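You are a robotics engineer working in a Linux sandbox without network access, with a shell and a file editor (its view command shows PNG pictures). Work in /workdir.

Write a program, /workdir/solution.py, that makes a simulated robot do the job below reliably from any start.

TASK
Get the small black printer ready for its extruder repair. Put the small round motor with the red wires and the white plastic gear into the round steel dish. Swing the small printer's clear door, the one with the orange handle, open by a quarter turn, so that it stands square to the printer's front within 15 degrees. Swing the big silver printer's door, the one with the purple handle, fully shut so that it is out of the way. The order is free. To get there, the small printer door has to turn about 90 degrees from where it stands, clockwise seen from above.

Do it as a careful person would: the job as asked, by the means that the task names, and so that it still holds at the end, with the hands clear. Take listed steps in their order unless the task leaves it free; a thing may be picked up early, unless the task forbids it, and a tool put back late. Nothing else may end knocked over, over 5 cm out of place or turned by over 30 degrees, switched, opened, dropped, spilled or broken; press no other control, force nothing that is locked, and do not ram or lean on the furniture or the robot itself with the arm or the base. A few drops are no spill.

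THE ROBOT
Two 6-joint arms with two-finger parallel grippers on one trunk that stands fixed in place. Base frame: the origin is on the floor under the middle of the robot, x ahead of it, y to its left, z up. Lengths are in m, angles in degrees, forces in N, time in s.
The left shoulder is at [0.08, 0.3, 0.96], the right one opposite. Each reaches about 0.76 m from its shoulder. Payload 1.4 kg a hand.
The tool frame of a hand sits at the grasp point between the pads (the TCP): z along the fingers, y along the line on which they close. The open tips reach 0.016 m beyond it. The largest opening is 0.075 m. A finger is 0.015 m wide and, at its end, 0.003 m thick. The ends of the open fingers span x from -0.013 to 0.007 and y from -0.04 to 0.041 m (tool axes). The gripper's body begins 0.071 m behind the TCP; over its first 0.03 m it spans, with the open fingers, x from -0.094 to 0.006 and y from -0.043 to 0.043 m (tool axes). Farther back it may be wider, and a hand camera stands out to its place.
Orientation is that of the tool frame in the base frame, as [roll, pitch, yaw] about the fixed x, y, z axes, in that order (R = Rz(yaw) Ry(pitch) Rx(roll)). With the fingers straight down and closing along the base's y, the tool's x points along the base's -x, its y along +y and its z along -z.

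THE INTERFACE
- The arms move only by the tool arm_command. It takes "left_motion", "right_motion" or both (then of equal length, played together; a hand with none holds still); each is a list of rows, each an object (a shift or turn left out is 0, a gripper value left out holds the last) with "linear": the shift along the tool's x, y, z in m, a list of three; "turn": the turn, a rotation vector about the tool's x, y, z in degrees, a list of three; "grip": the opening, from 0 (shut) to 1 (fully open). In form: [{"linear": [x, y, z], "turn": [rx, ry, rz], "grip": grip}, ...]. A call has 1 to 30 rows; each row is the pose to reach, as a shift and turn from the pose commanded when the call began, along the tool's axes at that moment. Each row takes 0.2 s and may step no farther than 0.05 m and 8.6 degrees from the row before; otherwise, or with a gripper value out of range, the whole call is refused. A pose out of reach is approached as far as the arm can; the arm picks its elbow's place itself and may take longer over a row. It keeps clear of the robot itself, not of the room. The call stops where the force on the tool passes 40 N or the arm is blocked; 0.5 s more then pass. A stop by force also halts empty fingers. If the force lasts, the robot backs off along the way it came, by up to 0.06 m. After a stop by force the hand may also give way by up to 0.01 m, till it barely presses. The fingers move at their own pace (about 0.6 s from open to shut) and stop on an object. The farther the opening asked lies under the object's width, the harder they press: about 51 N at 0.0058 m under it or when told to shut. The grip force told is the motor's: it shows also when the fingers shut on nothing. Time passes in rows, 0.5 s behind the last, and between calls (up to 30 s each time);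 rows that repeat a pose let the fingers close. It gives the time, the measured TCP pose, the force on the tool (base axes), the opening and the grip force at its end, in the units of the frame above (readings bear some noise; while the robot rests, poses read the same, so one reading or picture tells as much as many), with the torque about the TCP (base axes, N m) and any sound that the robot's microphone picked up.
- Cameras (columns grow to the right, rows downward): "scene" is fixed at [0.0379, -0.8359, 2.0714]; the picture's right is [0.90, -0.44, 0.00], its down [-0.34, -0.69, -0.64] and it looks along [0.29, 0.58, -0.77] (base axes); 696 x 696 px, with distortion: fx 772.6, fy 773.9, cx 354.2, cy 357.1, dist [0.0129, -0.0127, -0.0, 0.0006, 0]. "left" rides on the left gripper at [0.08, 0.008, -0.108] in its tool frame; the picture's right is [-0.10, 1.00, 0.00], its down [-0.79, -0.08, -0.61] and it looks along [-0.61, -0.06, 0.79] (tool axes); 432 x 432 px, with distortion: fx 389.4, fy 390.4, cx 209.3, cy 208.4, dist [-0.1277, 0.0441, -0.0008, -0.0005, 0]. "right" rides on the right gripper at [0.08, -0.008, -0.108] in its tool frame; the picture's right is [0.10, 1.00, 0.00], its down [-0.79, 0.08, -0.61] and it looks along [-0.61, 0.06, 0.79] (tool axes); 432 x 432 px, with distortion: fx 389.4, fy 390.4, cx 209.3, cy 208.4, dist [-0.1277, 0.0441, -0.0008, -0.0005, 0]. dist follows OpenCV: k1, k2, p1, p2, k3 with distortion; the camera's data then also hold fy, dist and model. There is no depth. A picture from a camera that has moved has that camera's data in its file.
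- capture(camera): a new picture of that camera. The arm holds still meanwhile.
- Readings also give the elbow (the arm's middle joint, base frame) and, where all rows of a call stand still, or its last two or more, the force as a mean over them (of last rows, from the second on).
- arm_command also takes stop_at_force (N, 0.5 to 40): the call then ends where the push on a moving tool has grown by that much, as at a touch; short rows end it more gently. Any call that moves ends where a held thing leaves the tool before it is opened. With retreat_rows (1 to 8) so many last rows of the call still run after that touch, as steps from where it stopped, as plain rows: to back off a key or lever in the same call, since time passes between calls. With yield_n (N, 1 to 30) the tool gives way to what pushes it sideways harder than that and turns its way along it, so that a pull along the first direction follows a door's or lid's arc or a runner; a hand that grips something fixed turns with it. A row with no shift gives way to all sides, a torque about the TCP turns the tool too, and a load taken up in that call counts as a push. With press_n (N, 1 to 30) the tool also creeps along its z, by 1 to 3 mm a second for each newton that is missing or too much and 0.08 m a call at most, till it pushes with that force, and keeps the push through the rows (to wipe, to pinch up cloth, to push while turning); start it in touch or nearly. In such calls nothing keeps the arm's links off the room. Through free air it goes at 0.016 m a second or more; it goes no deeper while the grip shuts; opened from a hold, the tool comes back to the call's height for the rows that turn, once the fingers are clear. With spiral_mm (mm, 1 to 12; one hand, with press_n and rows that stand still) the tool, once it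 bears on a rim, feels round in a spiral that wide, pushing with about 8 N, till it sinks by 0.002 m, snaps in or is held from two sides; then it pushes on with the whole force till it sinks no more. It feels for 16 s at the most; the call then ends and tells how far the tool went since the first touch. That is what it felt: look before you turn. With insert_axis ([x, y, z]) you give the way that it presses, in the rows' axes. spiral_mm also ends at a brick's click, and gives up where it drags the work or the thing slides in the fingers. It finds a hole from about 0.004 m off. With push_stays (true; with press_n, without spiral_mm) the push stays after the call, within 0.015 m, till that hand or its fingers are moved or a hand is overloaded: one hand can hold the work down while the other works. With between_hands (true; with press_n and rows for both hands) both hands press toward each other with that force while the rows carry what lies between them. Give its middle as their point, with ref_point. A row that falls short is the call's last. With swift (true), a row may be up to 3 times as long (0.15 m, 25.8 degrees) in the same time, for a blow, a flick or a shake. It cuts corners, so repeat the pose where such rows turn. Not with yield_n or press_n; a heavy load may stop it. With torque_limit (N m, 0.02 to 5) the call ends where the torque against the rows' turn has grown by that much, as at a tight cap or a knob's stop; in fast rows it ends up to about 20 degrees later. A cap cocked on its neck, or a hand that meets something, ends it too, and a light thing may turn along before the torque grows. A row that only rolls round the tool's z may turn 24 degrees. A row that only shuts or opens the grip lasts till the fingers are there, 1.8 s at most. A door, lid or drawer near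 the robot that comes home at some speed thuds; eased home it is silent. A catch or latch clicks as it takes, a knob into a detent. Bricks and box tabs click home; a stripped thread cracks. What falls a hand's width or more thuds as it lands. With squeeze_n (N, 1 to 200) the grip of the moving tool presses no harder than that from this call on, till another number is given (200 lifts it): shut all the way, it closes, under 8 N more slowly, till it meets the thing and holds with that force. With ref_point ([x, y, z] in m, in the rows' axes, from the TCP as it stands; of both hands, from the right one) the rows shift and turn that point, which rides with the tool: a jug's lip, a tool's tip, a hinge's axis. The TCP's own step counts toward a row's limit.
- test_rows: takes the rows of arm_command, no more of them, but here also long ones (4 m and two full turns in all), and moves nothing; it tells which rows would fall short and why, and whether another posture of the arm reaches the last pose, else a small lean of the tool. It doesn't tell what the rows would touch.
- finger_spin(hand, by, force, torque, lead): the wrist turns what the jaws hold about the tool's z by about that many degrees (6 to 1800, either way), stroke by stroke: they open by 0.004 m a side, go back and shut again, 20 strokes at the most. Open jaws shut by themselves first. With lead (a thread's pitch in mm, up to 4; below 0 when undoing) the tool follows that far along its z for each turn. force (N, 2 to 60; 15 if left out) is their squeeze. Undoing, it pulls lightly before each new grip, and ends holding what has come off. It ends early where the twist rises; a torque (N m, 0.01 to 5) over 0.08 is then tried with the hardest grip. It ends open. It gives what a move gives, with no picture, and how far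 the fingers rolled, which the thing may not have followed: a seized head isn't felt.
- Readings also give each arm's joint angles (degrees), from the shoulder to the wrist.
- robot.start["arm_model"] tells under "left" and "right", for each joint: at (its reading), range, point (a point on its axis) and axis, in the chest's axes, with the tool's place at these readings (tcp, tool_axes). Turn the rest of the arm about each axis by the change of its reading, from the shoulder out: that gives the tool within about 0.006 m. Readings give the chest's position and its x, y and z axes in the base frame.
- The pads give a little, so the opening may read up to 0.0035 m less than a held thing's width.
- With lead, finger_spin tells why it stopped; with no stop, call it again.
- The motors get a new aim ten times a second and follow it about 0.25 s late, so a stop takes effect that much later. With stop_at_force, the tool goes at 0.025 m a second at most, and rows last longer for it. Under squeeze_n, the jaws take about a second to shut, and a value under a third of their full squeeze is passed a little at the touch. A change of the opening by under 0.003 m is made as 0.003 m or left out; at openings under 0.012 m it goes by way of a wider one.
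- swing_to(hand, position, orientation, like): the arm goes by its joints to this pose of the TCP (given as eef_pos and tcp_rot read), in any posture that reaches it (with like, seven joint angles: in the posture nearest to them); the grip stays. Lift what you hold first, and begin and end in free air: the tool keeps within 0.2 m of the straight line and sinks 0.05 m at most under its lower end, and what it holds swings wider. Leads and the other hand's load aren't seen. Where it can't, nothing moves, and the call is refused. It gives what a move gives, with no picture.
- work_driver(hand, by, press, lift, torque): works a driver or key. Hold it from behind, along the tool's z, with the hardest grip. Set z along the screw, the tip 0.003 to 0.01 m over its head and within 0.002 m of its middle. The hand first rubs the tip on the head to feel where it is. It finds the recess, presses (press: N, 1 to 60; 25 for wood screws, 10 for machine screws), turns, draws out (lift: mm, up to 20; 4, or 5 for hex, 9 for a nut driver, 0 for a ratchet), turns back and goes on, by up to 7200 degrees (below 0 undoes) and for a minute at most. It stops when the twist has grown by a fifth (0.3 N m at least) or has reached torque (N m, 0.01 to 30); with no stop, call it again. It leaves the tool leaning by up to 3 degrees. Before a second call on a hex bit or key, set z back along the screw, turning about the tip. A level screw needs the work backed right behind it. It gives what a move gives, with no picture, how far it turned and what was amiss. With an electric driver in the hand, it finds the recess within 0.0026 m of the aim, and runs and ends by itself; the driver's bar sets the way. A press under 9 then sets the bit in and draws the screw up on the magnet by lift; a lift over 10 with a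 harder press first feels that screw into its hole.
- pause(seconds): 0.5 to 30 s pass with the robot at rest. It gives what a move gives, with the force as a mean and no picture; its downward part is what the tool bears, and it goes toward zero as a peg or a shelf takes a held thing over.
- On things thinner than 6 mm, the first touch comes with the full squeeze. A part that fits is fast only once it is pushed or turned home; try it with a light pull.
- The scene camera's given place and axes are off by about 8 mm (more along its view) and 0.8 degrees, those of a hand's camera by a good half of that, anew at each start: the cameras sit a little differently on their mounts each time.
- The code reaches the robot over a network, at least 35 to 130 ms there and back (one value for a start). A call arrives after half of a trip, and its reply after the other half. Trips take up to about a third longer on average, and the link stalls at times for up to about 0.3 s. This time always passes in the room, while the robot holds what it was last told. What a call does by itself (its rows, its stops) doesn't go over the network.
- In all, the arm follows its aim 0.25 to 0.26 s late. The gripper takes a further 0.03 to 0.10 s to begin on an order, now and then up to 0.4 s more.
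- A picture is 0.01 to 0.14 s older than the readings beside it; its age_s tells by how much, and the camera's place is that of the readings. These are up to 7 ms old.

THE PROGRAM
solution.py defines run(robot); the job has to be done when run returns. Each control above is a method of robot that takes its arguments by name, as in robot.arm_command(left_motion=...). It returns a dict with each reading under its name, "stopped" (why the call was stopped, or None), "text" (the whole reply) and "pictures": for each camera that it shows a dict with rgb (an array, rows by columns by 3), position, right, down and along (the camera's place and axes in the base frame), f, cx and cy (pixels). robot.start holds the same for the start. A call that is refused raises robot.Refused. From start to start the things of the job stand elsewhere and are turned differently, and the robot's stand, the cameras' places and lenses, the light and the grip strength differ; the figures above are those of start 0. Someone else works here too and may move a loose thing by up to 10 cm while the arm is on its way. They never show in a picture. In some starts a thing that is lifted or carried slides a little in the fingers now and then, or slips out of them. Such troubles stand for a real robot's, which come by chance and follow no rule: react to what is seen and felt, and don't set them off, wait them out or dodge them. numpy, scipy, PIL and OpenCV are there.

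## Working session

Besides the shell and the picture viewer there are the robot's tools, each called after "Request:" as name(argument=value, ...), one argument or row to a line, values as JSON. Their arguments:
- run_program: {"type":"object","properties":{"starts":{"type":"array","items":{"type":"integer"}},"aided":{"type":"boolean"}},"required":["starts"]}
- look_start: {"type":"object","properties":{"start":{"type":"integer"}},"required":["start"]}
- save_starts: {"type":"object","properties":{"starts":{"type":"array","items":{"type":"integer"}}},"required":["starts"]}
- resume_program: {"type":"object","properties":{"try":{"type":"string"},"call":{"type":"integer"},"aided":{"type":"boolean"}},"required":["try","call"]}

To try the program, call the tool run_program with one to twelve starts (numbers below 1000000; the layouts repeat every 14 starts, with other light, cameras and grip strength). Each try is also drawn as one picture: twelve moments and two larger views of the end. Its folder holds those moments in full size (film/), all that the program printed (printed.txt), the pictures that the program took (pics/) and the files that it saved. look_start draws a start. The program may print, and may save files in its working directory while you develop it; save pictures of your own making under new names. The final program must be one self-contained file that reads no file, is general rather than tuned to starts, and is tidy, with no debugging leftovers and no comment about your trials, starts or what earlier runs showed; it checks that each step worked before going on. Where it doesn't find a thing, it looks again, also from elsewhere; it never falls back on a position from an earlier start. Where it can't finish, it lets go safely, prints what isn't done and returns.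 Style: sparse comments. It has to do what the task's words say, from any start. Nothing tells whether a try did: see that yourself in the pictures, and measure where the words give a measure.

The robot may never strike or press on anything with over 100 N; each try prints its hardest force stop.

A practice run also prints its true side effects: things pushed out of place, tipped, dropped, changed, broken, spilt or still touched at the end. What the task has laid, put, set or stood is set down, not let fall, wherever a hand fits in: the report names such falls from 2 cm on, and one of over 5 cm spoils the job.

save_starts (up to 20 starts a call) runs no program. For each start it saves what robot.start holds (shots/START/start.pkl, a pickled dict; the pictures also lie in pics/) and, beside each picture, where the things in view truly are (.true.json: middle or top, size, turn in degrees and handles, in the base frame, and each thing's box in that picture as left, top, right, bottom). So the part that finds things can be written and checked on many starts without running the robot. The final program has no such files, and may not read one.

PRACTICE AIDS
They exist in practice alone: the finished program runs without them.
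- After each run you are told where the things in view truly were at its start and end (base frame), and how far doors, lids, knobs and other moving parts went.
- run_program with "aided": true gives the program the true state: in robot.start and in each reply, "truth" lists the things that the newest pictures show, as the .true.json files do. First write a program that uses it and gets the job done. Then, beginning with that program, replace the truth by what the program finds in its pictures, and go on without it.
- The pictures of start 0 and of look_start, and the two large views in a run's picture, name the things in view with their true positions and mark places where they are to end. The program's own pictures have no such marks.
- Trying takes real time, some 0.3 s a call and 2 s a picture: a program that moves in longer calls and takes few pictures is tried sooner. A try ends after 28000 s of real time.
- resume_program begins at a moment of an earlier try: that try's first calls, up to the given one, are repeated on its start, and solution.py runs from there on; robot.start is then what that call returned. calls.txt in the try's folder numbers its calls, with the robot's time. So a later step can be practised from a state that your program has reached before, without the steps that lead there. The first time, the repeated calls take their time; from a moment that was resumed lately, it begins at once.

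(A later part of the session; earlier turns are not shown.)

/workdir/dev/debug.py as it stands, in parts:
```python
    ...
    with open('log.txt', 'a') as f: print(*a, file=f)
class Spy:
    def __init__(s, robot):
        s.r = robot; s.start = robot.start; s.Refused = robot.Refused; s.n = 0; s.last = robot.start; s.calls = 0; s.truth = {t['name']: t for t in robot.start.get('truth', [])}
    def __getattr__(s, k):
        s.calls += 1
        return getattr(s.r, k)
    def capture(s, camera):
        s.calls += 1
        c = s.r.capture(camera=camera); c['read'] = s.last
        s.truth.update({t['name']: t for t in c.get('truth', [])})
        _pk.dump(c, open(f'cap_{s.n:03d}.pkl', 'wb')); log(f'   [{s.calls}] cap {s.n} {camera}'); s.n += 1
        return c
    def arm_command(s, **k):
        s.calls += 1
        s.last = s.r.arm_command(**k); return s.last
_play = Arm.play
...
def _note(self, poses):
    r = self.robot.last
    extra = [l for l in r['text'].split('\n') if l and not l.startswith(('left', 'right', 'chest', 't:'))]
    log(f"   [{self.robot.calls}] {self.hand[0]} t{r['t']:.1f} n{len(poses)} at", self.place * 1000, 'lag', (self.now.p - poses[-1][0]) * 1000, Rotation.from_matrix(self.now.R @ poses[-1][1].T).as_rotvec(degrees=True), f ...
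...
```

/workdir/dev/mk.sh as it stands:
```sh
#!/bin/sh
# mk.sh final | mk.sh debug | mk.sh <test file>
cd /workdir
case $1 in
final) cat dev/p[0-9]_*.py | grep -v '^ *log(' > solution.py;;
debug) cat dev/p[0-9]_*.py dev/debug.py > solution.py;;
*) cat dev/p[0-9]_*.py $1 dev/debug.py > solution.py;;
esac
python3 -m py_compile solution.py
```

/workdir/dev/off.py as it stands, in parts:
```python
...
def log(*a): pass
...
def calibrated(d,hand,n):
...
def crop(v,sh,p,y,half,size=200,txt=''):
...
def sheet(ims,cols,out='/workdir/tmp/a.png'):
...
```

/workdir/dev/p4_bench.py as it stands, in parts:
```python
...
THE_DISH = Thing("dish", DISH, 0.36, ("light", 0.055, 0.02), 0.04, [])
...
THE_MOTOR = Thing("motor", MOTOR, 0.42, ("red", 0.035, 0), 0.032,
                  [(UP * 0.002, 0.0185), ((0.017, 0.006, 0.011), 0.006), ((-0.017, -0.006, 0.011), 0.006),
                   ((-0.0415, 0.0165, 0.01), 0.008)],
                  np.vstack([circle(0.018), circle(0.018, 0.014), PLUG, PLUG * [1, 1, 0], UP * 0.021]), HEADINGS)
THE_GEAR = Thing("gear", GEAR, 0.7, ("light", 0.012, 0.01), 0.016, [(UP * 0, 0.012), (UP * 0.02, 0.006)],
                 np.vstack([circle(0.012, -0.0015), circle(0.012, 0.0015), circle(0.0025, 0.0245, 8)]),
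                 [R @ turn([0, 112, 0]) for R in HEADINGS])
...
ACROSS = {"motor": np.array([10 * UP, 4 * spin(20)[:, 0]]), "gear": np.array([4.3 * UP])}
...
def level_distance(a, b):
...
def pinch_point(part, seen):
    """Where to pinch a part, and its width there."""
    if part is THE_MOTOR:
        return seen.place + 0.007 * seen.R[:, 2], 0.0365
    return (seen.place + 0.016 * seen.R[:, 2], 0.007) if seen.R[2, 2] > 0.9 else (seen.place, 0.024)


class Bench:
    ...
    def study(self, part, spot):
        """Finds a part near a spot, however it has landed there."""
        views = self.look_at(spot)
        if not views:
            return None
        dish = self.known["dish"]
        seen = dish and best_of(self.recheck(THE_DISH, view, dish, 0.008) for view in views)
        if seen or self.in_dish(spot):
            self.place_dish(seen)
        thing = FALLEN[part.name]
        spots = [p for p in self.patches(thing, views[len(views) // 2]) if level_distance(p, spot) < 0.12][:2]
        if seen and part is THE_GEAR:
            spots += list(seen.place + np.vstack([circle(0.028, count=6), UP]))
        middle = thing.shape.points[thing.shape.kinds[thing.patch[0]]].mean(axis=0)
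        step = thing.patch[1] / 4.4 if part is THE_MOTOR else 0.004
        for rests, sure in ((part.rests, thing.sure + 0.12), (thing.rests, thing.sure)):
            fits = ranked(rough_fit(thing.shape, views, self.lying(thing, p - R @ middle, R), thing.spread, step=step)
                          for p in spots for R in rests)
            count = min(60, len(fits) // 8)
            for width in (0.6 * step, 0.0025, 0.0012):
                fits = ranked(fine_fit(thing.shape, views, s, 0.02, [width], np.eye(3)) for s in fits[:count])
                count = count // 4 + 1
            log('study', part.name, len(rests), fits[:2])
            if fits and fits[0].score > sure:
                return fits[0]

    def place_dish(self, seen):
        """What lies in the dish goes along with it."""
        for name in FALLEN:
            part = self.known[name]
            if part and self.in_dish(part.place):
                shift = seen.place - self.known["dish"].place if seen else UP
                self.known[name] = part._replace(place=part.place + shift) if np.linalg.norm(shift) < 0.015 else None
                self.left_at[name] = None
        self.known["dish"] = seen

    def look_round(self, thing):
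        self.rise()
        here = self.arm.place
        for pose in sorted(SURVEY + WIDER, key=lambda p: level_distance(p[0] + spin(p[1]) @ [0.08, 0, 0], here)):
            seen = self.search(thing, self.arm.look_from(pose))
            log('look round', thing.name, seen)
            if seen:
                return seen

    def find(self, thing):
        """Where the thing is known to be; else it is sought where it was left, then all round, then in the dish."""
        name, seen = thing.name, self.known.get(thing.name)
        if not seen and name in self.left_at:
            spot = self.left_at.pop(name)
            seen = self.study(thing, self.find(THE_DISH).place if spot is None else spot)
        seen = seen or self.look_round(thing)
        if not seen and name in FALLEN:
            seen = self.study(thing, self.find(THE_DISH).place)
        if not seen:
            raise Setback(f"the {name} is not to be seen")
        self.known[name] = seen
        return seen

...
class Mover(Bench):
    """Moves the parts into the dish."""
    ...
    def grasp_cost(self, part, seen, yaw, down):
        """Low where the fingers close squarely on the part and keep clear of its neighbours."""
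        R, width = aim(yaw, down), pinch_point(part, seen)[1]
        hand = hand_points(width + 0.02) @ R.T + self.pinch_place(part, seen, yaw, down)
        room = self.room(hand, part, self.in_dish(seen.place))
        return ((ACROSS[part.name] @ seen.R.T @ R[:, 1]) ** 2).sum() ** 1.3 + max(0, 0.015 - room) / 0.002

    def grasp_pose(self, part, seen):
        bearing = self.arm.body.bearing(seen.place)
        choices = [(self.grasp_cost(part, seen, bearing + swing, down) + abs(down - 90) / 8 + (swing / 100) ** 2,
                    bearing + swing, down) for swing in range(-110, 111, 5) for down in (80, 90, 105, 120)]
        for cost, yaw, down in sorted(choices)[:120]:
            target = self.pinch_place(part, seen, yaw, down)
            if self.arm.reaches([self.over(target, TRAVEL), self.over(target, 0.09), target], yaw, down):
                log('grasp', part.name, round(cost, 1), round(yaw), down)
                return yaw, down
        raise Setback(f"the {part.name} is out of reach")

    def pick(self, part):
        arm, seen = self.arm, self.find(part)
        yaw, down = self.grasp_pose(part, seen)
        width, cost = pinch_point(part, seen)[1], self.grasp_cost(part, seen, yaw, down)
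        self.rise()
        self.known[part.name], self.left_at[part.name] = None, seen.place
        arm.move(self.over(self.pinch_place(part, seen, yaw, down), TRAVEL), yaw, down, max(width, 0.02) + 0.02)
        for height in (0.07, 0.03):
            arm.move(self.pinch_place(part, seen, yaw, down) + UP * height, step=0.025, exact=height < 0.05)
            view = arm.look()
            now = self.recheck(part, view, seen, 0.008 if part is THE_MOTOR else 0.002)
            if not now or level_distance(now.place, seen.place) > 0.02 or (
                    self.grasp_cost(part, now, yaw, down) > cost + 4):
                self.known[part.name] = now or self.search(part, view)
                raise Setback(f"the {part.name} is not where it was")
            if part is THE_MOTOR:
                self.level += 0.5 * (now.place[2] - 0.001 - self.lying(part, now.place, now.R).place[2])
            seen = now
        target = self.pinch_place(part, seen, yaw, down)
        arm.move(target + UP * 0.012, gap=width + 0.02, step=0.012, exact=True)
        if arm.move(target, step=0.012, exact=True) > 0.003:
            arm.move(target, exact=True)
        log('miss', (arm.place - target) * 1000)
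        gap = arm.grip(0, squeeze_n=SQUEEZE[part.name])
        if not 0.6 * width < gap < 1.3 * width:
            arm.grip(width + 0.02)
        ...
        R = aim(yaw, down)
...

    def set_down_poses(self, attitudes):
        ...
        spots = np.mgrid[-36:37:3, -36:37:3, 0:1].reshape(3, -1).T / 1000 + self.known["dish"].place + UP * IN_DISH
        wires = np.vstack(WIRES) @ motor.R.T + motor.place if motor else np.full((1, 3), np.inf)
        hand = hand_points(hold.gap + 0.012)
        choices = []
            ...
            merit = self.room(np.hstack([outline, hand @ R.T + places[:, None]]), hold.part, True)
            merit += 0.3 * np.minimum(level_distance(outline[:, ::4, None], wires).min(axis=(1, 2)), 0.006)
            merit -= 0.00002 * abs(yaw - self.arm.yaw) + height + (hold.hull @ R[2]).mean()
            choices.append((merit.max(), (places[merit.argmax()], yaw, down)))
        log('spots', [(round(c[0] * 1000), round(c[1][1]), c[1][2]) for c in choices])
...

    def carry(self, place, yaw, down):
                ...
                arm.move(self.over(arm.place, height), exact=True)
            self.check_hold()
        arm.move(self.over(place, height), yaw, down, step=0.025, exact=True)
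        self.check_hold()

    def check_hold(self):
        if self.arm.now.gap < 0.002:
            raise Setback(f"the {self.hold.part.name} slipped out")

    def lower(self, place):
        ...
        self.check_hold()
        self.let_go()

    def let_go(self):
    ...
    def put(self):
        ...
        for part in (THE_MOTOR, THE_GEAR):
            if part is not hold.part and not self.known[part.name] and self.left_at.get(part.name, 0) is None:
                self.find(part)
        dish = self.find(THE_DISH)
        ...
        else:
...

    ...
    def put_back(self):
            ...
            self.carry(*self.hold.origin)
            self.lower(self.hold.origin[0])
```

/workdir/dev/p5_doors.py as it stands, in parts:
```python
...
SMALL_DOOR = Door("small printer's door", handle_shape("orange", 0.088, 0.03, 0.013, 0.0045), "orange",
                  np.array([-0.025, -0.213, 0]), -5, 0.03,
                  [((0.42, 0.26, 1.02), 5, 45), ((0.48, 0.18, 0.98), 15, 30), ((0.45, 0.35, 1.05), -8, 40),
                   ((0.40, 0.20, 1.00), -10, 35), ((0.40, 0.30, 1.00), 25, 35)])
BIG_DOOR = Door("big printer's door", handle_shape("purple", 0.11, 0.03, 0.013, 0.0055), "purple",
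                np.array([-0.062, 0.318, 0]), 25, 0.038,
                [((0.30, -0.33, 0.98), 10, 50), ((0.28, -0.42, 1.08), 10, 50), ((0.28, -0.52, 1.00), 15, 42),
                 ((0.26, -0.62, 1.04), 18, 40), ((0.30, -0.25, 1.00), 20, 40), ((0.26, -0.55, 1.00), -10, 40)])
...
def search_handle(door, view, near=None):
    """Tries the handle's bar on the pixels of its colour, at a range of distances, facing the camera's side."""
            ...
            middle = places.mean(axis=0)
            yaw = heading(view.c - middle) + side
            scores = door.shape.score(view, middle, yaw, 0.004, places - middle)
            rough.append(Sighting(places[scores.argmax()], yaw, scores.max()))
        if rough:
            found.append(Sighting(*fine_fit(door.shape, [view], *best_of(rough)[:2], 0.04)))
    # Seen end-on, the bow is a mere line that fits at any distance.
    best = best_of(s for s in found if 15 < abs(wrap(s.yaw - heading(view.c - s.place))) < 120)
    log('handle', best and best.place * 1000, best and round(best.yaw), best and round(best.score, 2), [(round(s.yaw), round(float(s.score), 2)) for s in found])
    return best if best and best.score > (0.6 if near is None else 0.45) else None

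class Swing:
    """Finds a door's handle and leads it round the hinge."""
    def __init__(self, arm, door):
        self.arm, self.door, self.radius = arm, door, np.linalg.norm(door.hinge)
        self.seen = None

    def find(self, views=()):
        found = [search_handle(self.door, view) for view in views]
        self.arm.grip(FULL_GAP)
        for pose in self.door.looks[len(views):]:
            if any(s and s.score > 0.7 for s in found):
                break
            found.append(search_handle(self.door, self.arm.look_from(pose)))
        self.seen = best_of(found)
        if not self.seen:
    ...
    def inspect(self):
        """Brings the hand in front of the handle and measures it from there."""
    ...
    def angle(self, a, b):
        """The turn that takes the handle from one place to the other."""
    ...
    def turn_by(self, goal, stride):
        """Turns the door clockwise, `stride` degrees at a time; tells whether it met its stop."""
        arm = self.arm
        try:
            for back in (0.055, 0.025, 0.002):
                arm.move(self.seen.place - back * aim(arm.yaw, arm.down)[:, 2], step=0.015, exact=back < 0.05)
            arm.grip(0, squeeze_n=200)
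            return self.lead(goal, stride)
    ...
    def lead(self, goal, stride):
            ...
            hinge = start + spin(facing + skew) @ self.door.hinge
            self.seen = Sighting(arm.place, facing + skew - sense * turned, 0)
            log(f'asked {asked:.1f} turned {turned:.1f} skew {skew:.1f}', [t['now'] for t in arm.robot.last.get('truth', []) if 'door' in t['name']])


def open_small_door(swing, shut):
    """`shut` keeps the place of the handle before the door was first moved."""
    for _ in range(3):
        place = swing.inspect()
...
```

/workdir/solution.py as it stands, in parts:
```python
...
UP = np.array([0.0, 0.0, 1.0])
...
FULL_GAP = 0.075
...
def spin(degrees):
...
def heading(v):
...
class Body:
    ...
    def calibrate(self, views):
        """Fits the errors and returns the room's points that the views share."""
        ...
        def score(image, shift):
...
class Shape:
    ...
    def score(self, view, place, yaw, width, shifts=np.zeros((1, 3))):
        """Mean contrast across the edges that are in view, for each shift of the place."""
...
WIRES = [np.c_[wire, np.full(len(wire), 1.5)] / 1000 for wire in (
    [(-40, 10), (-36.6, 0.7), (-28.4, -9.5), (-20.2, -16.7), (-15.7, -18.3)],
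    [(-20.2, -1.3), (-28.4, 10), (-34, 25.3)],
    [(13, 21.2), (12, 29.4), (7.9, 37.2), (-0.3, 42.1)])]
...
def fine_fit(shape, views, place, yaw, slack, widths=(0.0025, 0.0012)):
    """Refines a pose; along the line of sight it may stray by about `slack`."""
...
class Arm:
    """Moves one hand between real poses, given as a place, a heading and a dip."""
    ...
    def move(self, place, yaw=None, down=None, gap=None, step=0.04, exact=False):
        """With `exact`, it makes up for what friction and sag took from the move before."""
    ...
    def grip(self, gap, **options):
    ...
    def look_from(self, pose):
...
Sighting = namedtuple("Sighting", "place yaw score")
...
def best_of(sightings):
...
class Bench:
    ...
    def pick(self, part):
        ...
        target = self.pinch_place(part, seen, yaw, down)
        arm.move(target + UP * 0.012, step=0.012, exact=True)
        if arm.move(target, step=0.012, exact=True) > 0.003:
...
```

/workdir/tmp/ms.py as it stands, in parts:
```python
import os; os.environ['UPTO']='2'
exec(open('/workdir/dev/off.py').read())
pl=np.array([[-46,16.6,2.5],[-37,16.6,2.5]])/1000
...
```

```bash
cd /workdir; python3 - <<'E'
p='dev/p4_bench.py'; s=open(p).read()
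def rep(a,b):
    global s
    assert s.count(a)==1,(s.count(a),a); s=s.replace(a,b)
rep('''                shift = seen.place - self.known["dish"].place if seen else UP
                self.known[name] = part._replace(place=part.place + shift) if np.linalg.norm(shift) < 0.015 else None
                self.left_at[name] = None
        self.known["dish"] = seen
''','''                self.known[name] = part._replace(place=part.place + seen.place - before.place) if stayed else None
                if not stayed:
                    self.left_at[name] = (seen or before).place
        self.known["dish"] = seen
        return stayed
''')
rep('''        """What lies in the dish goes along with it."""
''','''        """Tells whether the dish has stayed in place; if not, what lay in it has to be found anew."""
        before = self.known["dish"]
        stayed = seen and level_distance(seen.place, before.place) < 0.015
''')
rep('''        name, seen = thing.name, self.known.get(thing.name)
        if not seen and name in self.left_at:
            spot = self.left_at.pop(name)
            seen = self.study(thing, self.find(THE_DISH).place if spot is None else spot)
''','''        name = thing.name
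        seen, spot = self.known[name], self.left_at.pop(name, None)
        if not seen and spot is not None:
            seen = self.study(thing, spot)
''')
rep('''return ((ACROSS[part.name] @ seen.R.T @ R[:, 1]) ** 2).sum() ** 1.3 + max(0, 0.015 - room) / 0.002''',
    '''return ((ACROSS[part.name] @ seen.R.T @ R[:, 1]) ** 2).sum() + (max(0, 0.015 - room) / 0.005) ** 2''')
rep('''for cost, yaw, down in sorted(choices)[:120]:''','''for cost, yaw, down in sorted(choice for choice in choices if choice[0] < min(choices)[0] + 12):''')
rep("max(width, 0.02) + 0.02)","width + 0.02)")
rep("arm.move(target + UP * 0.012, gap=width + 0.02, step","arm.move(target + UP * 0.012, step")
rep("if not 0.6 * width < gap < 1.3 * width:","if gap < 0.002 or abs(gap - width - 0.001) > 0.01:")
rep("0.016 * seen.R[:, 2], 0.007)","0.016 * seen.R[:, 2], 0.008)")
rep('''        wires = np.vstack(WIRES) @ motor.R.T + motor.place if motor else np.full((1, 3), np.inf)
''','')
rep('''            merit += 0.3 * np.minimum(level_distance(outline[:, ::4, None], wires).min(axis=(1, 2)), 0.006)
            merit -= 0.00002 * abs(yaw - self.arm.yaw) + height + (hold.hull @ R[2]).mean()
''','''            if motor:
                wires = np.vstack(WIRES) @ motor.R.T + motor.place
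                merit += 0.3 * np.minimum(level_distance(outline[:, ::4, None], wires).min(axis=(1, 2)), 0.006)
            merit -= height + (hold.hull @ R[2]).mean()
            merit -= 0.00002 * abs(yaw - self.arm.yaw) + 0.0002 * abs(down - hold.origin[2])
''')
rep('''        self.check_hold()
        self.let_go()

    def let_go(self):
        name, self.hold = self.hold.part.name, None
        self.left_at[name] = self.arm.place
''','''        self.check_hold()
        self.let_go(place)

    def let_go(self, spot):
        self.left_at[self.hold.part.name], self.hold = spot, None
''')
rep('''            if part is not hold.part and not self.known[part.name] and self.left_at.get(part.name, 0) is None:
''','''            if part is not hold.part and part.name in self.left_at:
''')
rep('''        self.place_dish(seen)
        if not seen or np.linalg.norm(seen.place - dish.place) >= 0.015:
            raise''','''        if not self.place_dish(seen):
            raise''')
rep('''            self.let_go()
        if not self.hold:''','''            back = self.hold.origin[0] - self.arm.place
            self.let_go(self.arm.place + back * min(0.5, 0.05 / (np.linalg.norm(back) + 1e-3)))
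        if not self.hold:''')
rep('''            self.lower(self.hold.origin[0])
''','''            self.lower(self.hold.origin[0])
        return True
''')
open(p,'w').write(s)

p='dev/p5_doors.py'; s=open(p).read()
rep('''            yaw = heading(view.c - middle) + side
            scores = door.shape.score(view, middle, yaw, 0.004, places - middle)
            rough.append(Sighting(places[scores.argmax()], yaw, scores.max()))
''','''            R = spin(heading(view.c - middle) + side)
            scores = door.shape.score(view, middle, R, 0.004, places - middle)
            rough.append(Sighting(places[scores.argmax()], R, scores.max()))
''')
rep("found.append(Sighting(*fine_fit(door.shape, [view], *best_of(rough)[:2], 0.04)))","found.append(fine_fit(door.shape, [view], best_of(rough), 0.04))")
rep("log('handle', best and best.place * 1000, best and round(best.yaw), best and round(best.score, 2), [(round(s.yaw), round(float(s.score), 2)) for s in found])","log('handle', best, [(round(s.yaw), round(float(s.score), 2)) for s in found])")
rep("self.seen = Sighting(arm.place, facing + skew - sense * turned, 0)","self.seen = Sighting(arm.place, spin(facing + skew - sense * turned))")
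rep('''        self.seen = None

    def find(self, views=()):
        found = [search_handle(self.door, view) for view in views]
        self.arm.grip(FULL_GAP)
        for pose in self.door.looks[len(views):]:
            if any(s and s.score > 0.7 for s in found):
                break
            found.append(search_handle(self.door, self.arm.look_from(pose)))
''','''        self.seen = self.origin = None

    def find(self):
        """Looks for the handle; once the door may have swung out, from farther back."""
        arm, views = self.arm, []
        looks = [((x if self.origin is None else min(x, 0.3), y, z), yaw, down)
                 for (x, y, z), yaw, down in self.door.looks]
        arm.grip(FULL_GAP)
        if not arm.body.offsets.any():
            views = [arm.look_from(pose) for pose in looks[:4]]
            arm.body.calibrate(views)
            log('calib', arm.body.offsets, arm.body.mount * 1000)
        found = [search_handle(self.door, view) for view in views]
        for pose in looks[len(views):]:
            if any(s and s.score > 0.7 for s in found):
                break
            found.append(search_handle(self.door, arm.look_from(pose)))
''')
rep('''        arm = self.arm
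        try:
            for back''','''        arm = self.arm
        if self.origin is None:
            self.origin = self.seen.place
        try:
            for back''')
s=s[:s.index('\n\ndef open_small_door')]+'''
    def open_square(self):
        """Tells whether the door stands a quarter turn from where it was; if not, turns it there."""
        place = self.inspect()
        missing = 90 if self.origin is None else 90 - self.angle(self.origin, place)
        log('missing', missing)
        if abs(missing) < 6:
            return True
        self.turn_by(missing, 15)

    def shut(self):
        """Leads the door to its stop and tells whether it stays there."""
        self.inspect()
        if self.turn_by(170, 4):
            home = self.seen
            rebound = (self.inspect() - home.place) @ home.R[:, 0]
            log('rebound', rebound * 1000)
            return rebound < 0.012
'''
rep('''            log(f'asked {asked:.1f} turned {turned:.1f} skew {skew:.1f}', [t['now'] for t in arm.robot.last.get('truth', []) if 'door' in t['name']])
''','''            log(f'asked {asked:.1f} turned {turned:.1f} skew {skew:.1f}')
''')
open(p,'w').write(s)

p='dev/debug.py'; s=open(p).read()
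rep("class Spy:","Sighting.__repr__ = lambda s: '<%.1f %.1f %.1f yaw %.0f tilt %.0f s%.2f>' % (*(s.place * 1000), s.yaw, np.degrees(np.arccos(np.clip(s.R[2, 2], -1, 1))), s.score)\nclass Spy:")
rep("if l and not l.startswith(('left', 'right', 'chest', 't:'))]","if l and not l.startswith(('left', 'right', 'chest', 't:', 'stopped'))]")
rep("        s.last = s.r.arm_command(**k); return s.last","        s.last = s.r.arm_command(**k); return s.last")
open(p,'w').write(s)
p='dev/off.py'; s=open(p).read()
s+="\nSighting.__repr__ = lambda s: '<%.1f %.1f %.1f yaw %.0f tilt %.0f s%.2f>' % (*(s.place * 1000), s.yaw, np.degrees(np.arccos(np.clip(s.R[2, 2], -1, 1))), s.score)\n"
open(p,'w').write(s)
E
cat > dev/p6_run.py <<'E'


def persist(failure, tries, step, *arguments):
    """Repeats a step until it tells that its goal is met; else prints what isn't done."""
    reason = "it did not hold"
    for _ in range(tries):
        try:
            if step(*arguments):
                return True
        except Setback as setback:
            reason = setback
            log('SETBACK', setback)
    print(f"Not done: {failure} ({reason}).")
    return False


def withdraw(arm, place, down):
    arm.move(place, 0, down)
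    return True


def run(robot):
    left, right = Arm(robot, "left"), Arm(robot, "right")
    mover = Mover(left)

    def stow(part):
        done = persist(f"the {part.name} is not seen to lie in the dish", 8, mover.stow, part)
        persist(f"the {part.name} is not put back", 2, mover.put_back)
        return done

    motor_stowed = stow(THE_MOTOR)
    stow(THE_GEAR)
    if motor_stowed:
        mover.doubt(THE_MOTOR)
        stow(THE_MOTOR)

    persist("the small printer's door does not stand square", 6, Swing(left, SMALL_DOOR).open_square)
    persist("the left hand is not clear", 2, withdraw, left, (0.31, 0.34, 1.0), 60)
    persist("the right hand is not raised", 2, withdraw, right, (0.32, -0.3, 0.95), 70)
    persist("the big printer's door is not shut", 5, Swing(right, BIG_DOOR).shut)
    persist("the right hand is not clear", 2, withdraw, right, (0.35, -0.3, 1.0), 60)
E
python3 - <<'E'
p='/workdir/dev/p4_bench.py'; s=open(p).read()
a='''    def look_round(self, thing):'''
s=s.replace(a,'''    def doubt(self, part):
        if self.known[part.name]:
            self.left_at[part.name], self.known[part.name] = self.known[part.name].place, None

'''+a)
s=s.replace('''        self.known[part.name], self.left_at[part.name] = None, seen.place
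''','''        self.doubt(part)
''')
open(p,'w').write(s)
E
sed -i 's/^\*) cat dev\/p\[0-9\]_\*.py \$1/*) cat dev\/p[0-9]_*.py $1/' dev/mk.sh; dev/mk.sh debug; python3 -m pyflakes solution.py 2>/dev/null | head
```

```text
(no output)
```

Request:
run_program(
  starts=[0,3],
  aided=true,
)

```text
start 0: the program ran to its end; ended at 200 s after 150 calls; force stops 0; side effects: none; picture: runs/013_start0/film.png
truly, at the start (base frame, m): small round motor middle [0.483, 0.139, 0.76], turned -37.0 degrees; steel parts dish middle [0.39, 0.231, 0.766], turned 140.0 degrees; white gear middle [0.267, 0.283, 0.757], turned -53.0 degrees; small printer door middle [0.762, 0.281, 1.002], turned to 0.0 degrees (shut 0.0, open 115.0); big printer door middle [0.682, -0.415, 1.038], turned to 70.0 degrees (shut 0.0, open 160.0); glue stick middle [0.414, 0.428, 0.798], turned -45.0 degrees; label maker power button middle [0.569, 0.354, 0.79], slid to -0.0 (shut 0.0, open 0.002); label maker middle [0.582, 0.322, 0.775], turned -31.0 degrees; printed block middle [0.417, 0.502, 0.76], turned -45.0 degrees; label maker print button middle [0.617, 0.325, 0.79], slid to -0.0 (shut 0.0, open 0.002); filament end middle [0.349, 0.498, 0.752], turned -37.0 degrees; steel drive gear middle [0.586, 0.171, 0.754], turned -15.0 degrees; printer print button middle [0.64, -0.223, 0.796], slid to -0.0 (shut 0.0, open 0.002); printer heat button middle [0.654, -0.237, 0.796], slid to -0.0 (shut 0.0, open 0.002); purple spacer middle [0.62, 0.17, 0.753], turned -3.0 degrees; printer home button middle [0.669, -0.251, 0.796], slid to -0.0 (shut 0.0, open 0.002)
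truly, at the end (base frame, m): small round motor middle [0.393, 0.237, 0.771], turned -39.0 degrees; steel parts dish middle [0.39, 0.231, 0.766], turned 140.0 degrees; white gear middle [0.408, 0.259, 0.768], turned 66.0 degrees; small printer door middle [0.583, 0.275, 1.002], turned to 88.9 degrees (shut 0.0, open 115.0); big printer door middle [0.697, -0.22, 1.038], turned to 0.0 degrees (shut 0.0, open 160.0); glue stick middle [0.414, 0.428, 0.798], turned -45.0 degrees; filament end middle [0.349, 0.498, 0.752], turned -37.0 degrees; printed block middle [0.417, 0.502, 0.76], turned -45.0 degrees; printed block middle [0.361, 0.559, 0.76], turned -45.0 degrees; label maker power button middle [0.569, 0.354, 0.79], slid to -0.0 (shut 0.0, open 0.002); threaded rod middle [0.643, -0.102, 0.95], turned to -0.0 degrees (shut 0.0, open 360.0); printer print button middle [0.64, -0.223, 0.796], slid to -0.0 (shut 0.0, open 0.002); printer heat button middle [0.654, -0.237, 0.796], slid to -0.0 (shut 0.0, open 0.002); label maker middle [0.582, 0.322, 0.775], turned -31.0 degrees; printer home button middle [0.669, -0.251, 0.796], slid to -0.0 (shut 0.0, open 0.002); press handle middle [0.312, 0.708, 0.954], slid to -0.0 (shut 0.0, open 0.058)
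truly, parts that move: small printer door turns from 0 (shut) to 115 (open) degrees: 0 at the start, 0 to 88.9 on the way, 88.9 at the end; big printer door turns from 0 (shut) to 160 (open) degrees: 70 at the start, 0 to 70.3 on the way, 0 at the end; label maker power button slides from 0 (shut) to 2 (open) mm: -0 at the start, -0 to -0 on the way, -0 at the end; label maker print button slides from 0 (shut) to 2 (open) mm: -0 at the start, -0 to -0 on the way, -0 at the end; printer print button slides from 0 (shut) to 2 (open) mm: -0 at the start, -0 to -0 on the way, -0 at the end; printer heat button slides from 0 (shut) to 2 (open) mm: -0 at the start, -0 to -0 on the way, -0 at the end; printer home button slides from 0 (shut) to 2 (open) mm: -0 at the start, -0 to -0 on the way, -0 at the end; press handle slides from 0 (shut) to 58 (open) mm: -0 at the start, -0 to -0 on the way, -0 at the end

start 3: the program ran to its end; ended at 294 s after 186 calls; force stops 0; side effects: none; picture: runs/013_start3/film.png
truly, at the start (base frame, m): small round motor middle [0.412, 0.025, 0.76], turned -149.0 degrees; steel parts dish middle [0.291, 0.151, 0.766], turned 84.0 degrees; white gear middle [0.328, 0.332, 0.757], turned 127.0 degrees; small printer door middle [0.762, 0.21, 1.002], turned to 0.0 degrees (shut 0.0, open 115.0); big printer door middle [0.682, -0.485, 1.038], turned to 70.0 degrees (shut 0.0, open 160.0); glue stick middle [0.414, 0.357, 0.798], turned -45.0 degrees; large brass insert middle [0.417, 0.431, 0.772], slid to 0.0 (shut 0.0, open 0.006); printed block middle [0.417, 0.431, 0.76], turned -45.0 degrees; filament end middle [0.349, 0.428, 0.752], turned -37.0 degrees; label maker power button middle [0.569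, 0.283, 0.79], slid to -0.0 (shut 0.0, open 0.002); printed block middle [0.361, 0.488, 0.76], turned -45.0 degrees; label maker middle [0.582, 0.251, 0.775], turned -31.0 degrees; label maker print button middle [0.617, 0.254, 0.79], slid to -0.0 (shut 0.0, open 0.002); printer print button middle [0.64, -0.294, 0.796], slid to -0.0 (shut 0.0, open 0.002); brass standoff middle [0.536, -0.105, 0.752], turned -113.0 degrees; printer heat button middle [0.654, -0.308, 0.796], slid to -0.0 (shut 0.0, open 0.002)
truly, at the end (base frame, m): small round motor middle [0.293, 0.15, 0.771], turned -155.0 degrees; steel parts dish middle [0.291, 0.151, 0.766], turned 84.0 degrees; white gear middle [0.306, 0.138, 0.768], turned 107.0 degrees; small printer door middle [0.581, 0.206, 1.002], turned to 90.1 degrees (shut 0.0, open 115.0); big printer door middle [0.697, -0.291, 1.038], turned to 0.0 degrees (shut 0.0, open 160.0); glue stick middle [0.414, 0.357, 0.798], turned -45.0 degrees; filament end middle [0.349, 0.428, 0.752], turned -37.0 degrees; printed block middle [0.417, 0.431, 0.76], turned -45.0 degrees; printed block middle [0.361, 0.488, 0.76], turned -45.0 degrees; press handle middle [0.312, 0.637, 0.954], slid to -0.0 (shut 0.0, open 0.058); label maker power button middle [0.569, 0.283, 0.79], slid to -0.0 (shut 0.0, open 0.002); pliers middle [0.218, 0.542, 0.758], turned -41.0 degrees; threaded rod middle [0.643, -0.173, 0.95], turned to -0.0 degrees (shut 0.0, open 360.0); failed print middle [0.426, 0.55, 0.756], turned -70.0 degrees; label maker middle [0.582, 0.251, 0.775], turned -31.0 degrees; printer print button middle [0.64, -0.294, 0.796], slid to -0.0 (shut 0.0, open 0.002)
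truly, parts that move: small printer door turns from 0 (shut) to 115 (open) degrees: 0 at the start, 0 to 90.1 on the way, 90.1 at the end; big printer door turns from 0 (shut) to 160 (open) degrees: 70 at the start, -0 to 70.7 on the way, 0 at the end; large brass insert slides from 0 (shut) to 6 (open) mm: 0 at the start, 0 to 0 on the way, 0 at the end; label maker power button slides from 0 (shut) to 2 (open) mm: -0 at the start, -0 to -0 on the way, -0 at the end; label maker print button slides from 0 (shut) to 2 (open) mm: -0 at the start, -0 to -0 on the way, -0 at the end; printer print button slides from 0 (shut) to 2 (open) mm: -0 at the start, -0 to -0 on the way, -0 at the end; printer heat button slides from 0 (shut) to 2 (open) mm: -0 at the start, -0 to -0 on the way, -0 at the end; threaded rod turns from 0 (shut) to 360 (open) degrees: -0 at the start, -0 to -0 on the way, -0 at the end
```

```bash
cd /workdir; for s in 0 3; do echo == $s; cat runs/013_start$s/printed.txt; grep -v '^   \[\|^asked' runs/013_start$s/log.txt | sed -e 's/np.float64//g; s/  */ /g' | cut -c1-170 | grep -v '^spots\|^handle'; done
```

```text
== 0
calib [ 0. 0.2 0.4 -1.1 1. -0.5] [ 0.1 -0.8 -7.3] 96
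level 0.7466167978078964 [<391.8 229.2 748.9 yaw 6 tilt 0 s0.63>, <393.9 229.6 747.8 yaw -1 tilt 0 s0.62>, <390.0 231.2 751.0 yaw 7 tilt 0 s0.58>, <387.4 232.2 753.6 yaw 
dish <391.6 229.1 749.3 yaw 6 tilt 0 s0.63>
glue stick <414.5 427.8 750.5 yaw 3 tilt 0 s0.73>
motor <488.1 124.3 749.4 yaw -36 tilt 0 s0.80>
gear <260.6 291.6 761.7 yaw 127 tilt 112 s0.93>
grasp motor 1.3 -17 80
recheck motor <491.2 127.0 750.4 yaw -35 tilt 0 s0.75>
recheck motor <490.8 127.5 748.8 yaw -35 tilt 0 s0.77>
miss [0.5 0.3 0. ]
recheck dish <393.2 233.5 747.4 yaw 2 tilt 0 s0.52>
miss [ 0.3 0.7 -0.4]
recheck dish <392.9 232.6 749.7 yaw 5 tilt 0 s0.75>
recheck dish <392.2 233.6 749.2 yaw -2 tilt 0 s0.73>
recheck dish <392.1 232.6 748.3 yaw 1 tilt 0 s0.74>
study motor 24 [<399.7 223.4 759.1 yaw -36 tilt 2 s0.58>]
grasp gear 0.3 -52 90
recheck gear <261.4 293.8 760.2 yaw 128 tilt 112 s0.88>
recheck gear <261.5 294.9 760.6 yaw 127 tilt 112 s0.82>
miss [-1. 0. 0.7]
recheck dish <392.3 234.1 747.1 yaw -3 tilt 0 s0.61>
miss [-0.9 -0.3 -0.2]
recheck dish <393.2 232.9 750.0 yaw 2 tilt 0 s0.75>
recheck dish <392.7 234.3 749.5 yaw 2 tilt 0 s0.74>
recheck dish <392.5 233.1 748.6 yaw 4 tilt 0 s0.69>
study gear 24 [<405.3 251.9 771.3 yaw -176 tilt 112 s0.72>, <405.3 251.9 771.2 yaw -123 tilt 112 s0.72>]
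recheck dish <393.1 232.2 749.8 yaw 3 tilt 0 s0.75>
recheck dish <392.7 233.2 748.9 yaw 8 tilt 0 s0.76>
recheck dish <391.6 232.6 748.6 yaw 6 tilt 0 s0.75>
study motor 24 [<398.9 222.8 760.1 yaw -38 tilt 2 s0.58>]
missing 90
missing 1.8216006802923062
calib [ 0. 0.2 0.4 3.6 0.4 -1.6] [ 0.6 -0.3 -3.6]
rebound 1.4887489791842747
real time 246
== 3
calib [-0. -0. 0.1 1.6 0.9 0. ] [-5.4 1.9 4.6] 102
level 0.7463231694925045 [<283.8 152.0 754.4 yaw 8 tilt 0 s0.60>, <285.4 151.4 756.4 yaw 3 tilt 0 s0.55>, <285.4 153.2 748.4 yaw 2 tilt 0 s0.41>]
dish <283.8 152.0 754.4 yaw 8 tilt 0 s0.60>
glue stick <405.7 359.1 754.2 yaw 4 tilt 0 s0.69>
motor <387.9 29.7 756.5 yaw -147 tilt 0 s0.71>
gear <324.3 329.0 765.5 yaw -52 tilt 112 s0.91>
grasp motor 0.8 -124 90
recheck motor <387.7 25.2 757.6 yaw -147 tilt 0 s0.78>
recheck motor <387.4 24.6 757.0 yaw -146 tilt 0 s0.81>
miss [-0.2 -1.7 0.3]
recheck dish <283.4 150.2 752.6 yaw 4 tilt 0 s0.51>
miss [0.1 0.1 0.3]
recheck dish <283.0 152.0 753.8 yaw 4 tilt 0 s0.50>
recheck dish <282.7 150.3 753.4 yaw 2 tilt 0 s0.44>
recheck dish <283.4 148.5 754.1 yaw 5 tilt 0 s0.59>
study motor 24 [<273.6 146.8 759.5 yaw -150 tilt 4 s0.45>]
study motor 3000 [<273.6 147.0 759.4 yaw -150 tilt 4 s0.46>, <273.6 147.0 759.4 yaw -150 tilt 4 s0.46>]
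grasp gear 0.4 -49 90
recheck gear <326.2 326.8 767.2 yaw -52 tilt 112 s0.89>
recheck gear <326.1 327.9 766.5 yaw -52 tilt 112 s0.81>
miss [-1.2 1. -0.9]
recheck dish <281.7 148.6 752.3 yaw 1 tilt 0 s0.41>
miss [-0.7 0.2 1.7]
recheck dish <283.9 151.2 755.0 yaw 3 tilt 0 s0.54>
recheck dish <283.3 149.8 753.2 yaw 6 tilt 0 s0.59>
recheck dish <284.3 147.7 753.3 yaw -2 tilt 0 s0.68>
study gear 24 [<334.7 162.5 781.9 yaw 41 tilt 112 s0.45>, <334.7 162.5 781.8 yaw 16 tilt 112 s0.45>]
study gear 200 [<334.7 162.5 781.9 yaw 106 tilt 112 s0.45>, <334.5 163.4 781.8 yaw -49 tilt 112 s0.45>]
look round gear None
look round gear None
look round gear None
look round gear None
look round gear None
look round gear None
look round gear None
look round gear None
look round gear None
look round gear None
look round gear None
look round gear None
recheck dish <282.8 150.6 754.1 yaw -2 tilt 0 s0.54>
recheck dish <282.8 150.3 753.4 yaw 4 tilt 0 s0.56>
recheck dish <284.1 148.6 753.9 yaw 1 tilt 0 s0.63>
study gear 24 [<302.2 126.2 776.0 yaw -77 tilt 113 s0.52>, <318.4 148.5 767.6 yaw 35 tilt 134 s0.44>]
study gear 200 [<302.2 126.2 776.0 yaw -157 tilt 113 s0.52>, <302.2 126.2 776.0 yaw -157 tilt 113 s0.52>]
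recheck dish <282.7 150.9 754.4 yaw 2 tilt 0 s0.55>
recheck dish <283.1 149.5 751.5 yaw 1 tilt 0 s0.53>
recheck dish <284.1 148.7 752.8 yaw 2 tilt 0 s0.65>
study motor 24 [<269.0 151.3 762.5 yaw -154 tilt 4 s0.50>]
missing 90
missing 3.6493010123169967
calib [-0. 0.1 -0. -3.5 -2.4 -1.1] [-1.4 0. -2.9]
rebound -0.9182221237806236
real time 410
```

View /workdir/runs/013_start3/film.png

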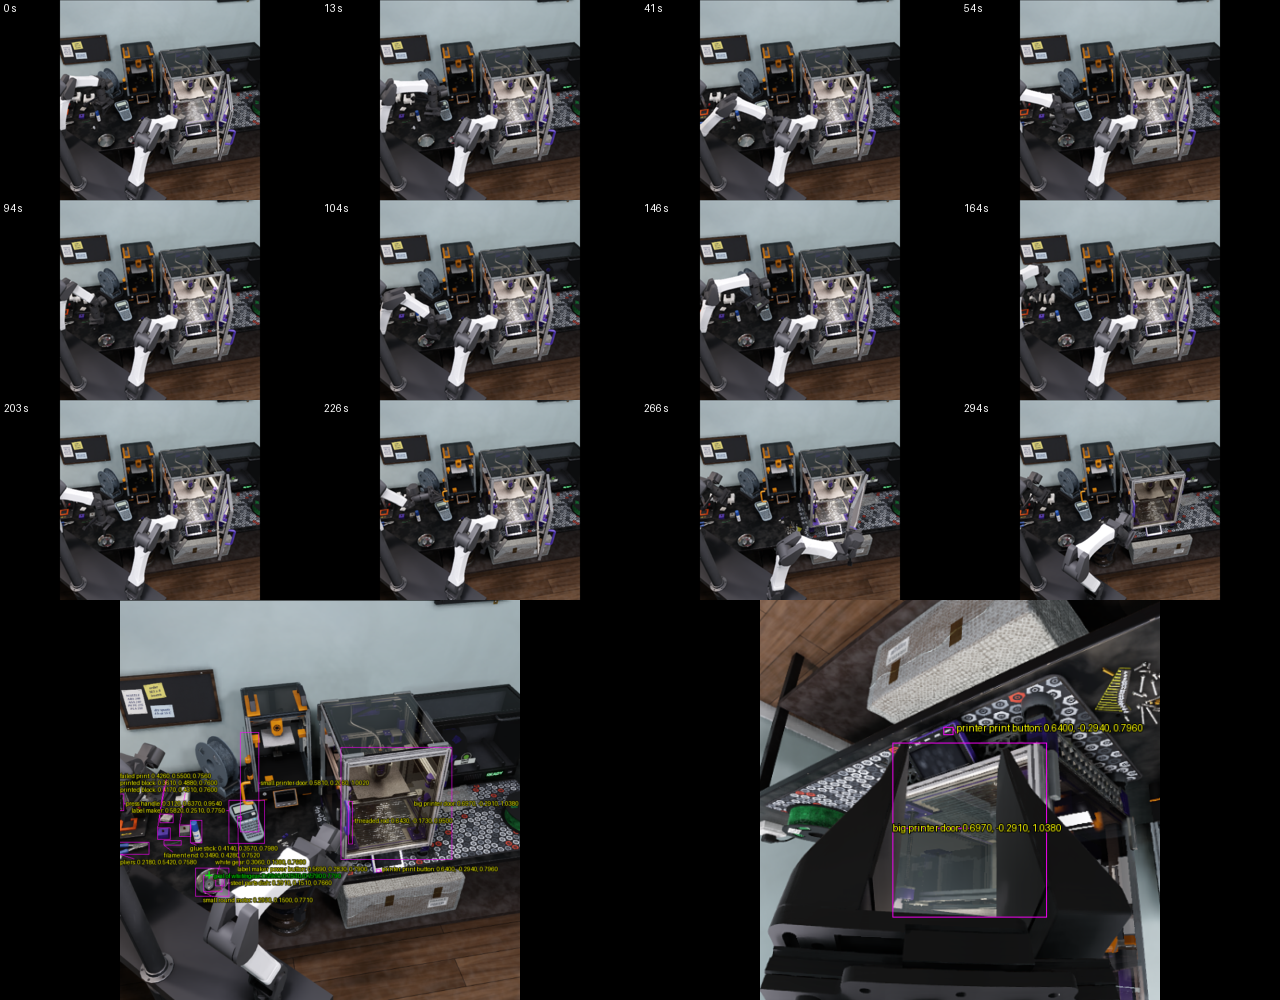

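```bash
cd /workdir; grep -n 'cap\|study\|spots' runs/013_start3/log.txt | sed -e 's/  */ /g' | cut -c1-250 | sed -n '7,24p;36,48p' | tr '\n' ';'; cat > tmp/g1.py <<'E'
exec(open('/workdir/dev/off.py').read())
ims=[]
for d,cs,p in (('013_start3',[9,10,11,15,16,17,30,31,32],[0.283,0.150,0.765]),('013_start0',[15,16,17],[0.393,0.233,0.76])):
    B,V=calibrated('runs/'+d,'left',6)
    ims+=[crop(V[c],None,np.array(p),0,0.065,260,f'{d} {c}') for c in cs]
sheet(ims,6)
E
python3 tmp/g1.py
```

```text
22: [16] cap 6 left;25: [18] cap 7 left;31:spots [(-8, -124, 75), (-2, -124, 90), (-11, -124, 105), (-20, -124, 120), (-8, -104, 75), (-2, -104, 90), (-12, -104, 105), (-21, -104, 120), (-8, -84, 75), (-3, -84, 90), (-12, -84, 105), (-21, -84, 120), (-8, -64, 75), (-3, -64, 90), (-12, -64,;35: [26] cap 8 left;37:spots [(-2, -124, 90)];47: [38] cap 9 left;49: [40] cap 10 left;51: [42] cap 11 left;55:study motor 24 [<273.6 146.8 759.5 yaw -150 tilt 4 s0.45>];56:study motor 3000 [<273.6 147.0 759.4 yaw -150 tilt 4 s0.46>, <273.6 147.0 759.4 yaw -150 tilt 4 s0.46>];60: [46] cap 12 left;63: [48] cap 13 left;69:spots [(-18, -129, 75), (-11, -129, 90), (-14, -129, 105), (-19, -129, 120), (-18, -109, 75), (-11, -109, 90), (-14, -109, 105), (-19, -109, 120), (-18, -89, 75), (-11, -89, 90), (-15, -89, 105), (-19, -89, 120), (-15, -69, 75), (-10, -69, 90), (-;73: [56] cap 14 left;75:spots [(-10, -69, 90)];85: [68] cap 15 left;87: [70] cap 16 left;89: [72] cap 17 left;123: [92] cap 27 left;126: [94] cap 28 left;129: [96] cap 29 left;132: [101] cap 30 left;134: [103] cap 31 left;136: [105] cap 32 left;140:study gear 24 [<302.2 126.2 776.0 yaw -77 tilt 113 s0.52>, <318.4 148.5 767.6 yaw 35 tilt 134 s0.44>];141:study gear 200 [<302.2 126.2 776.0 yaw -157 tilt 113 s0.52>, <302.2 126.2 776.0 yaw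 -157 tilt 113 s0.52>];143: [110] cap 33 left;145: [112] cap 34 left;147: [114] cap 35 left;151:study motor 24 [<269.0 151.3 762.5 yaw -154 tilt 4 s0.50>];154: [117] cap 36 left;
```

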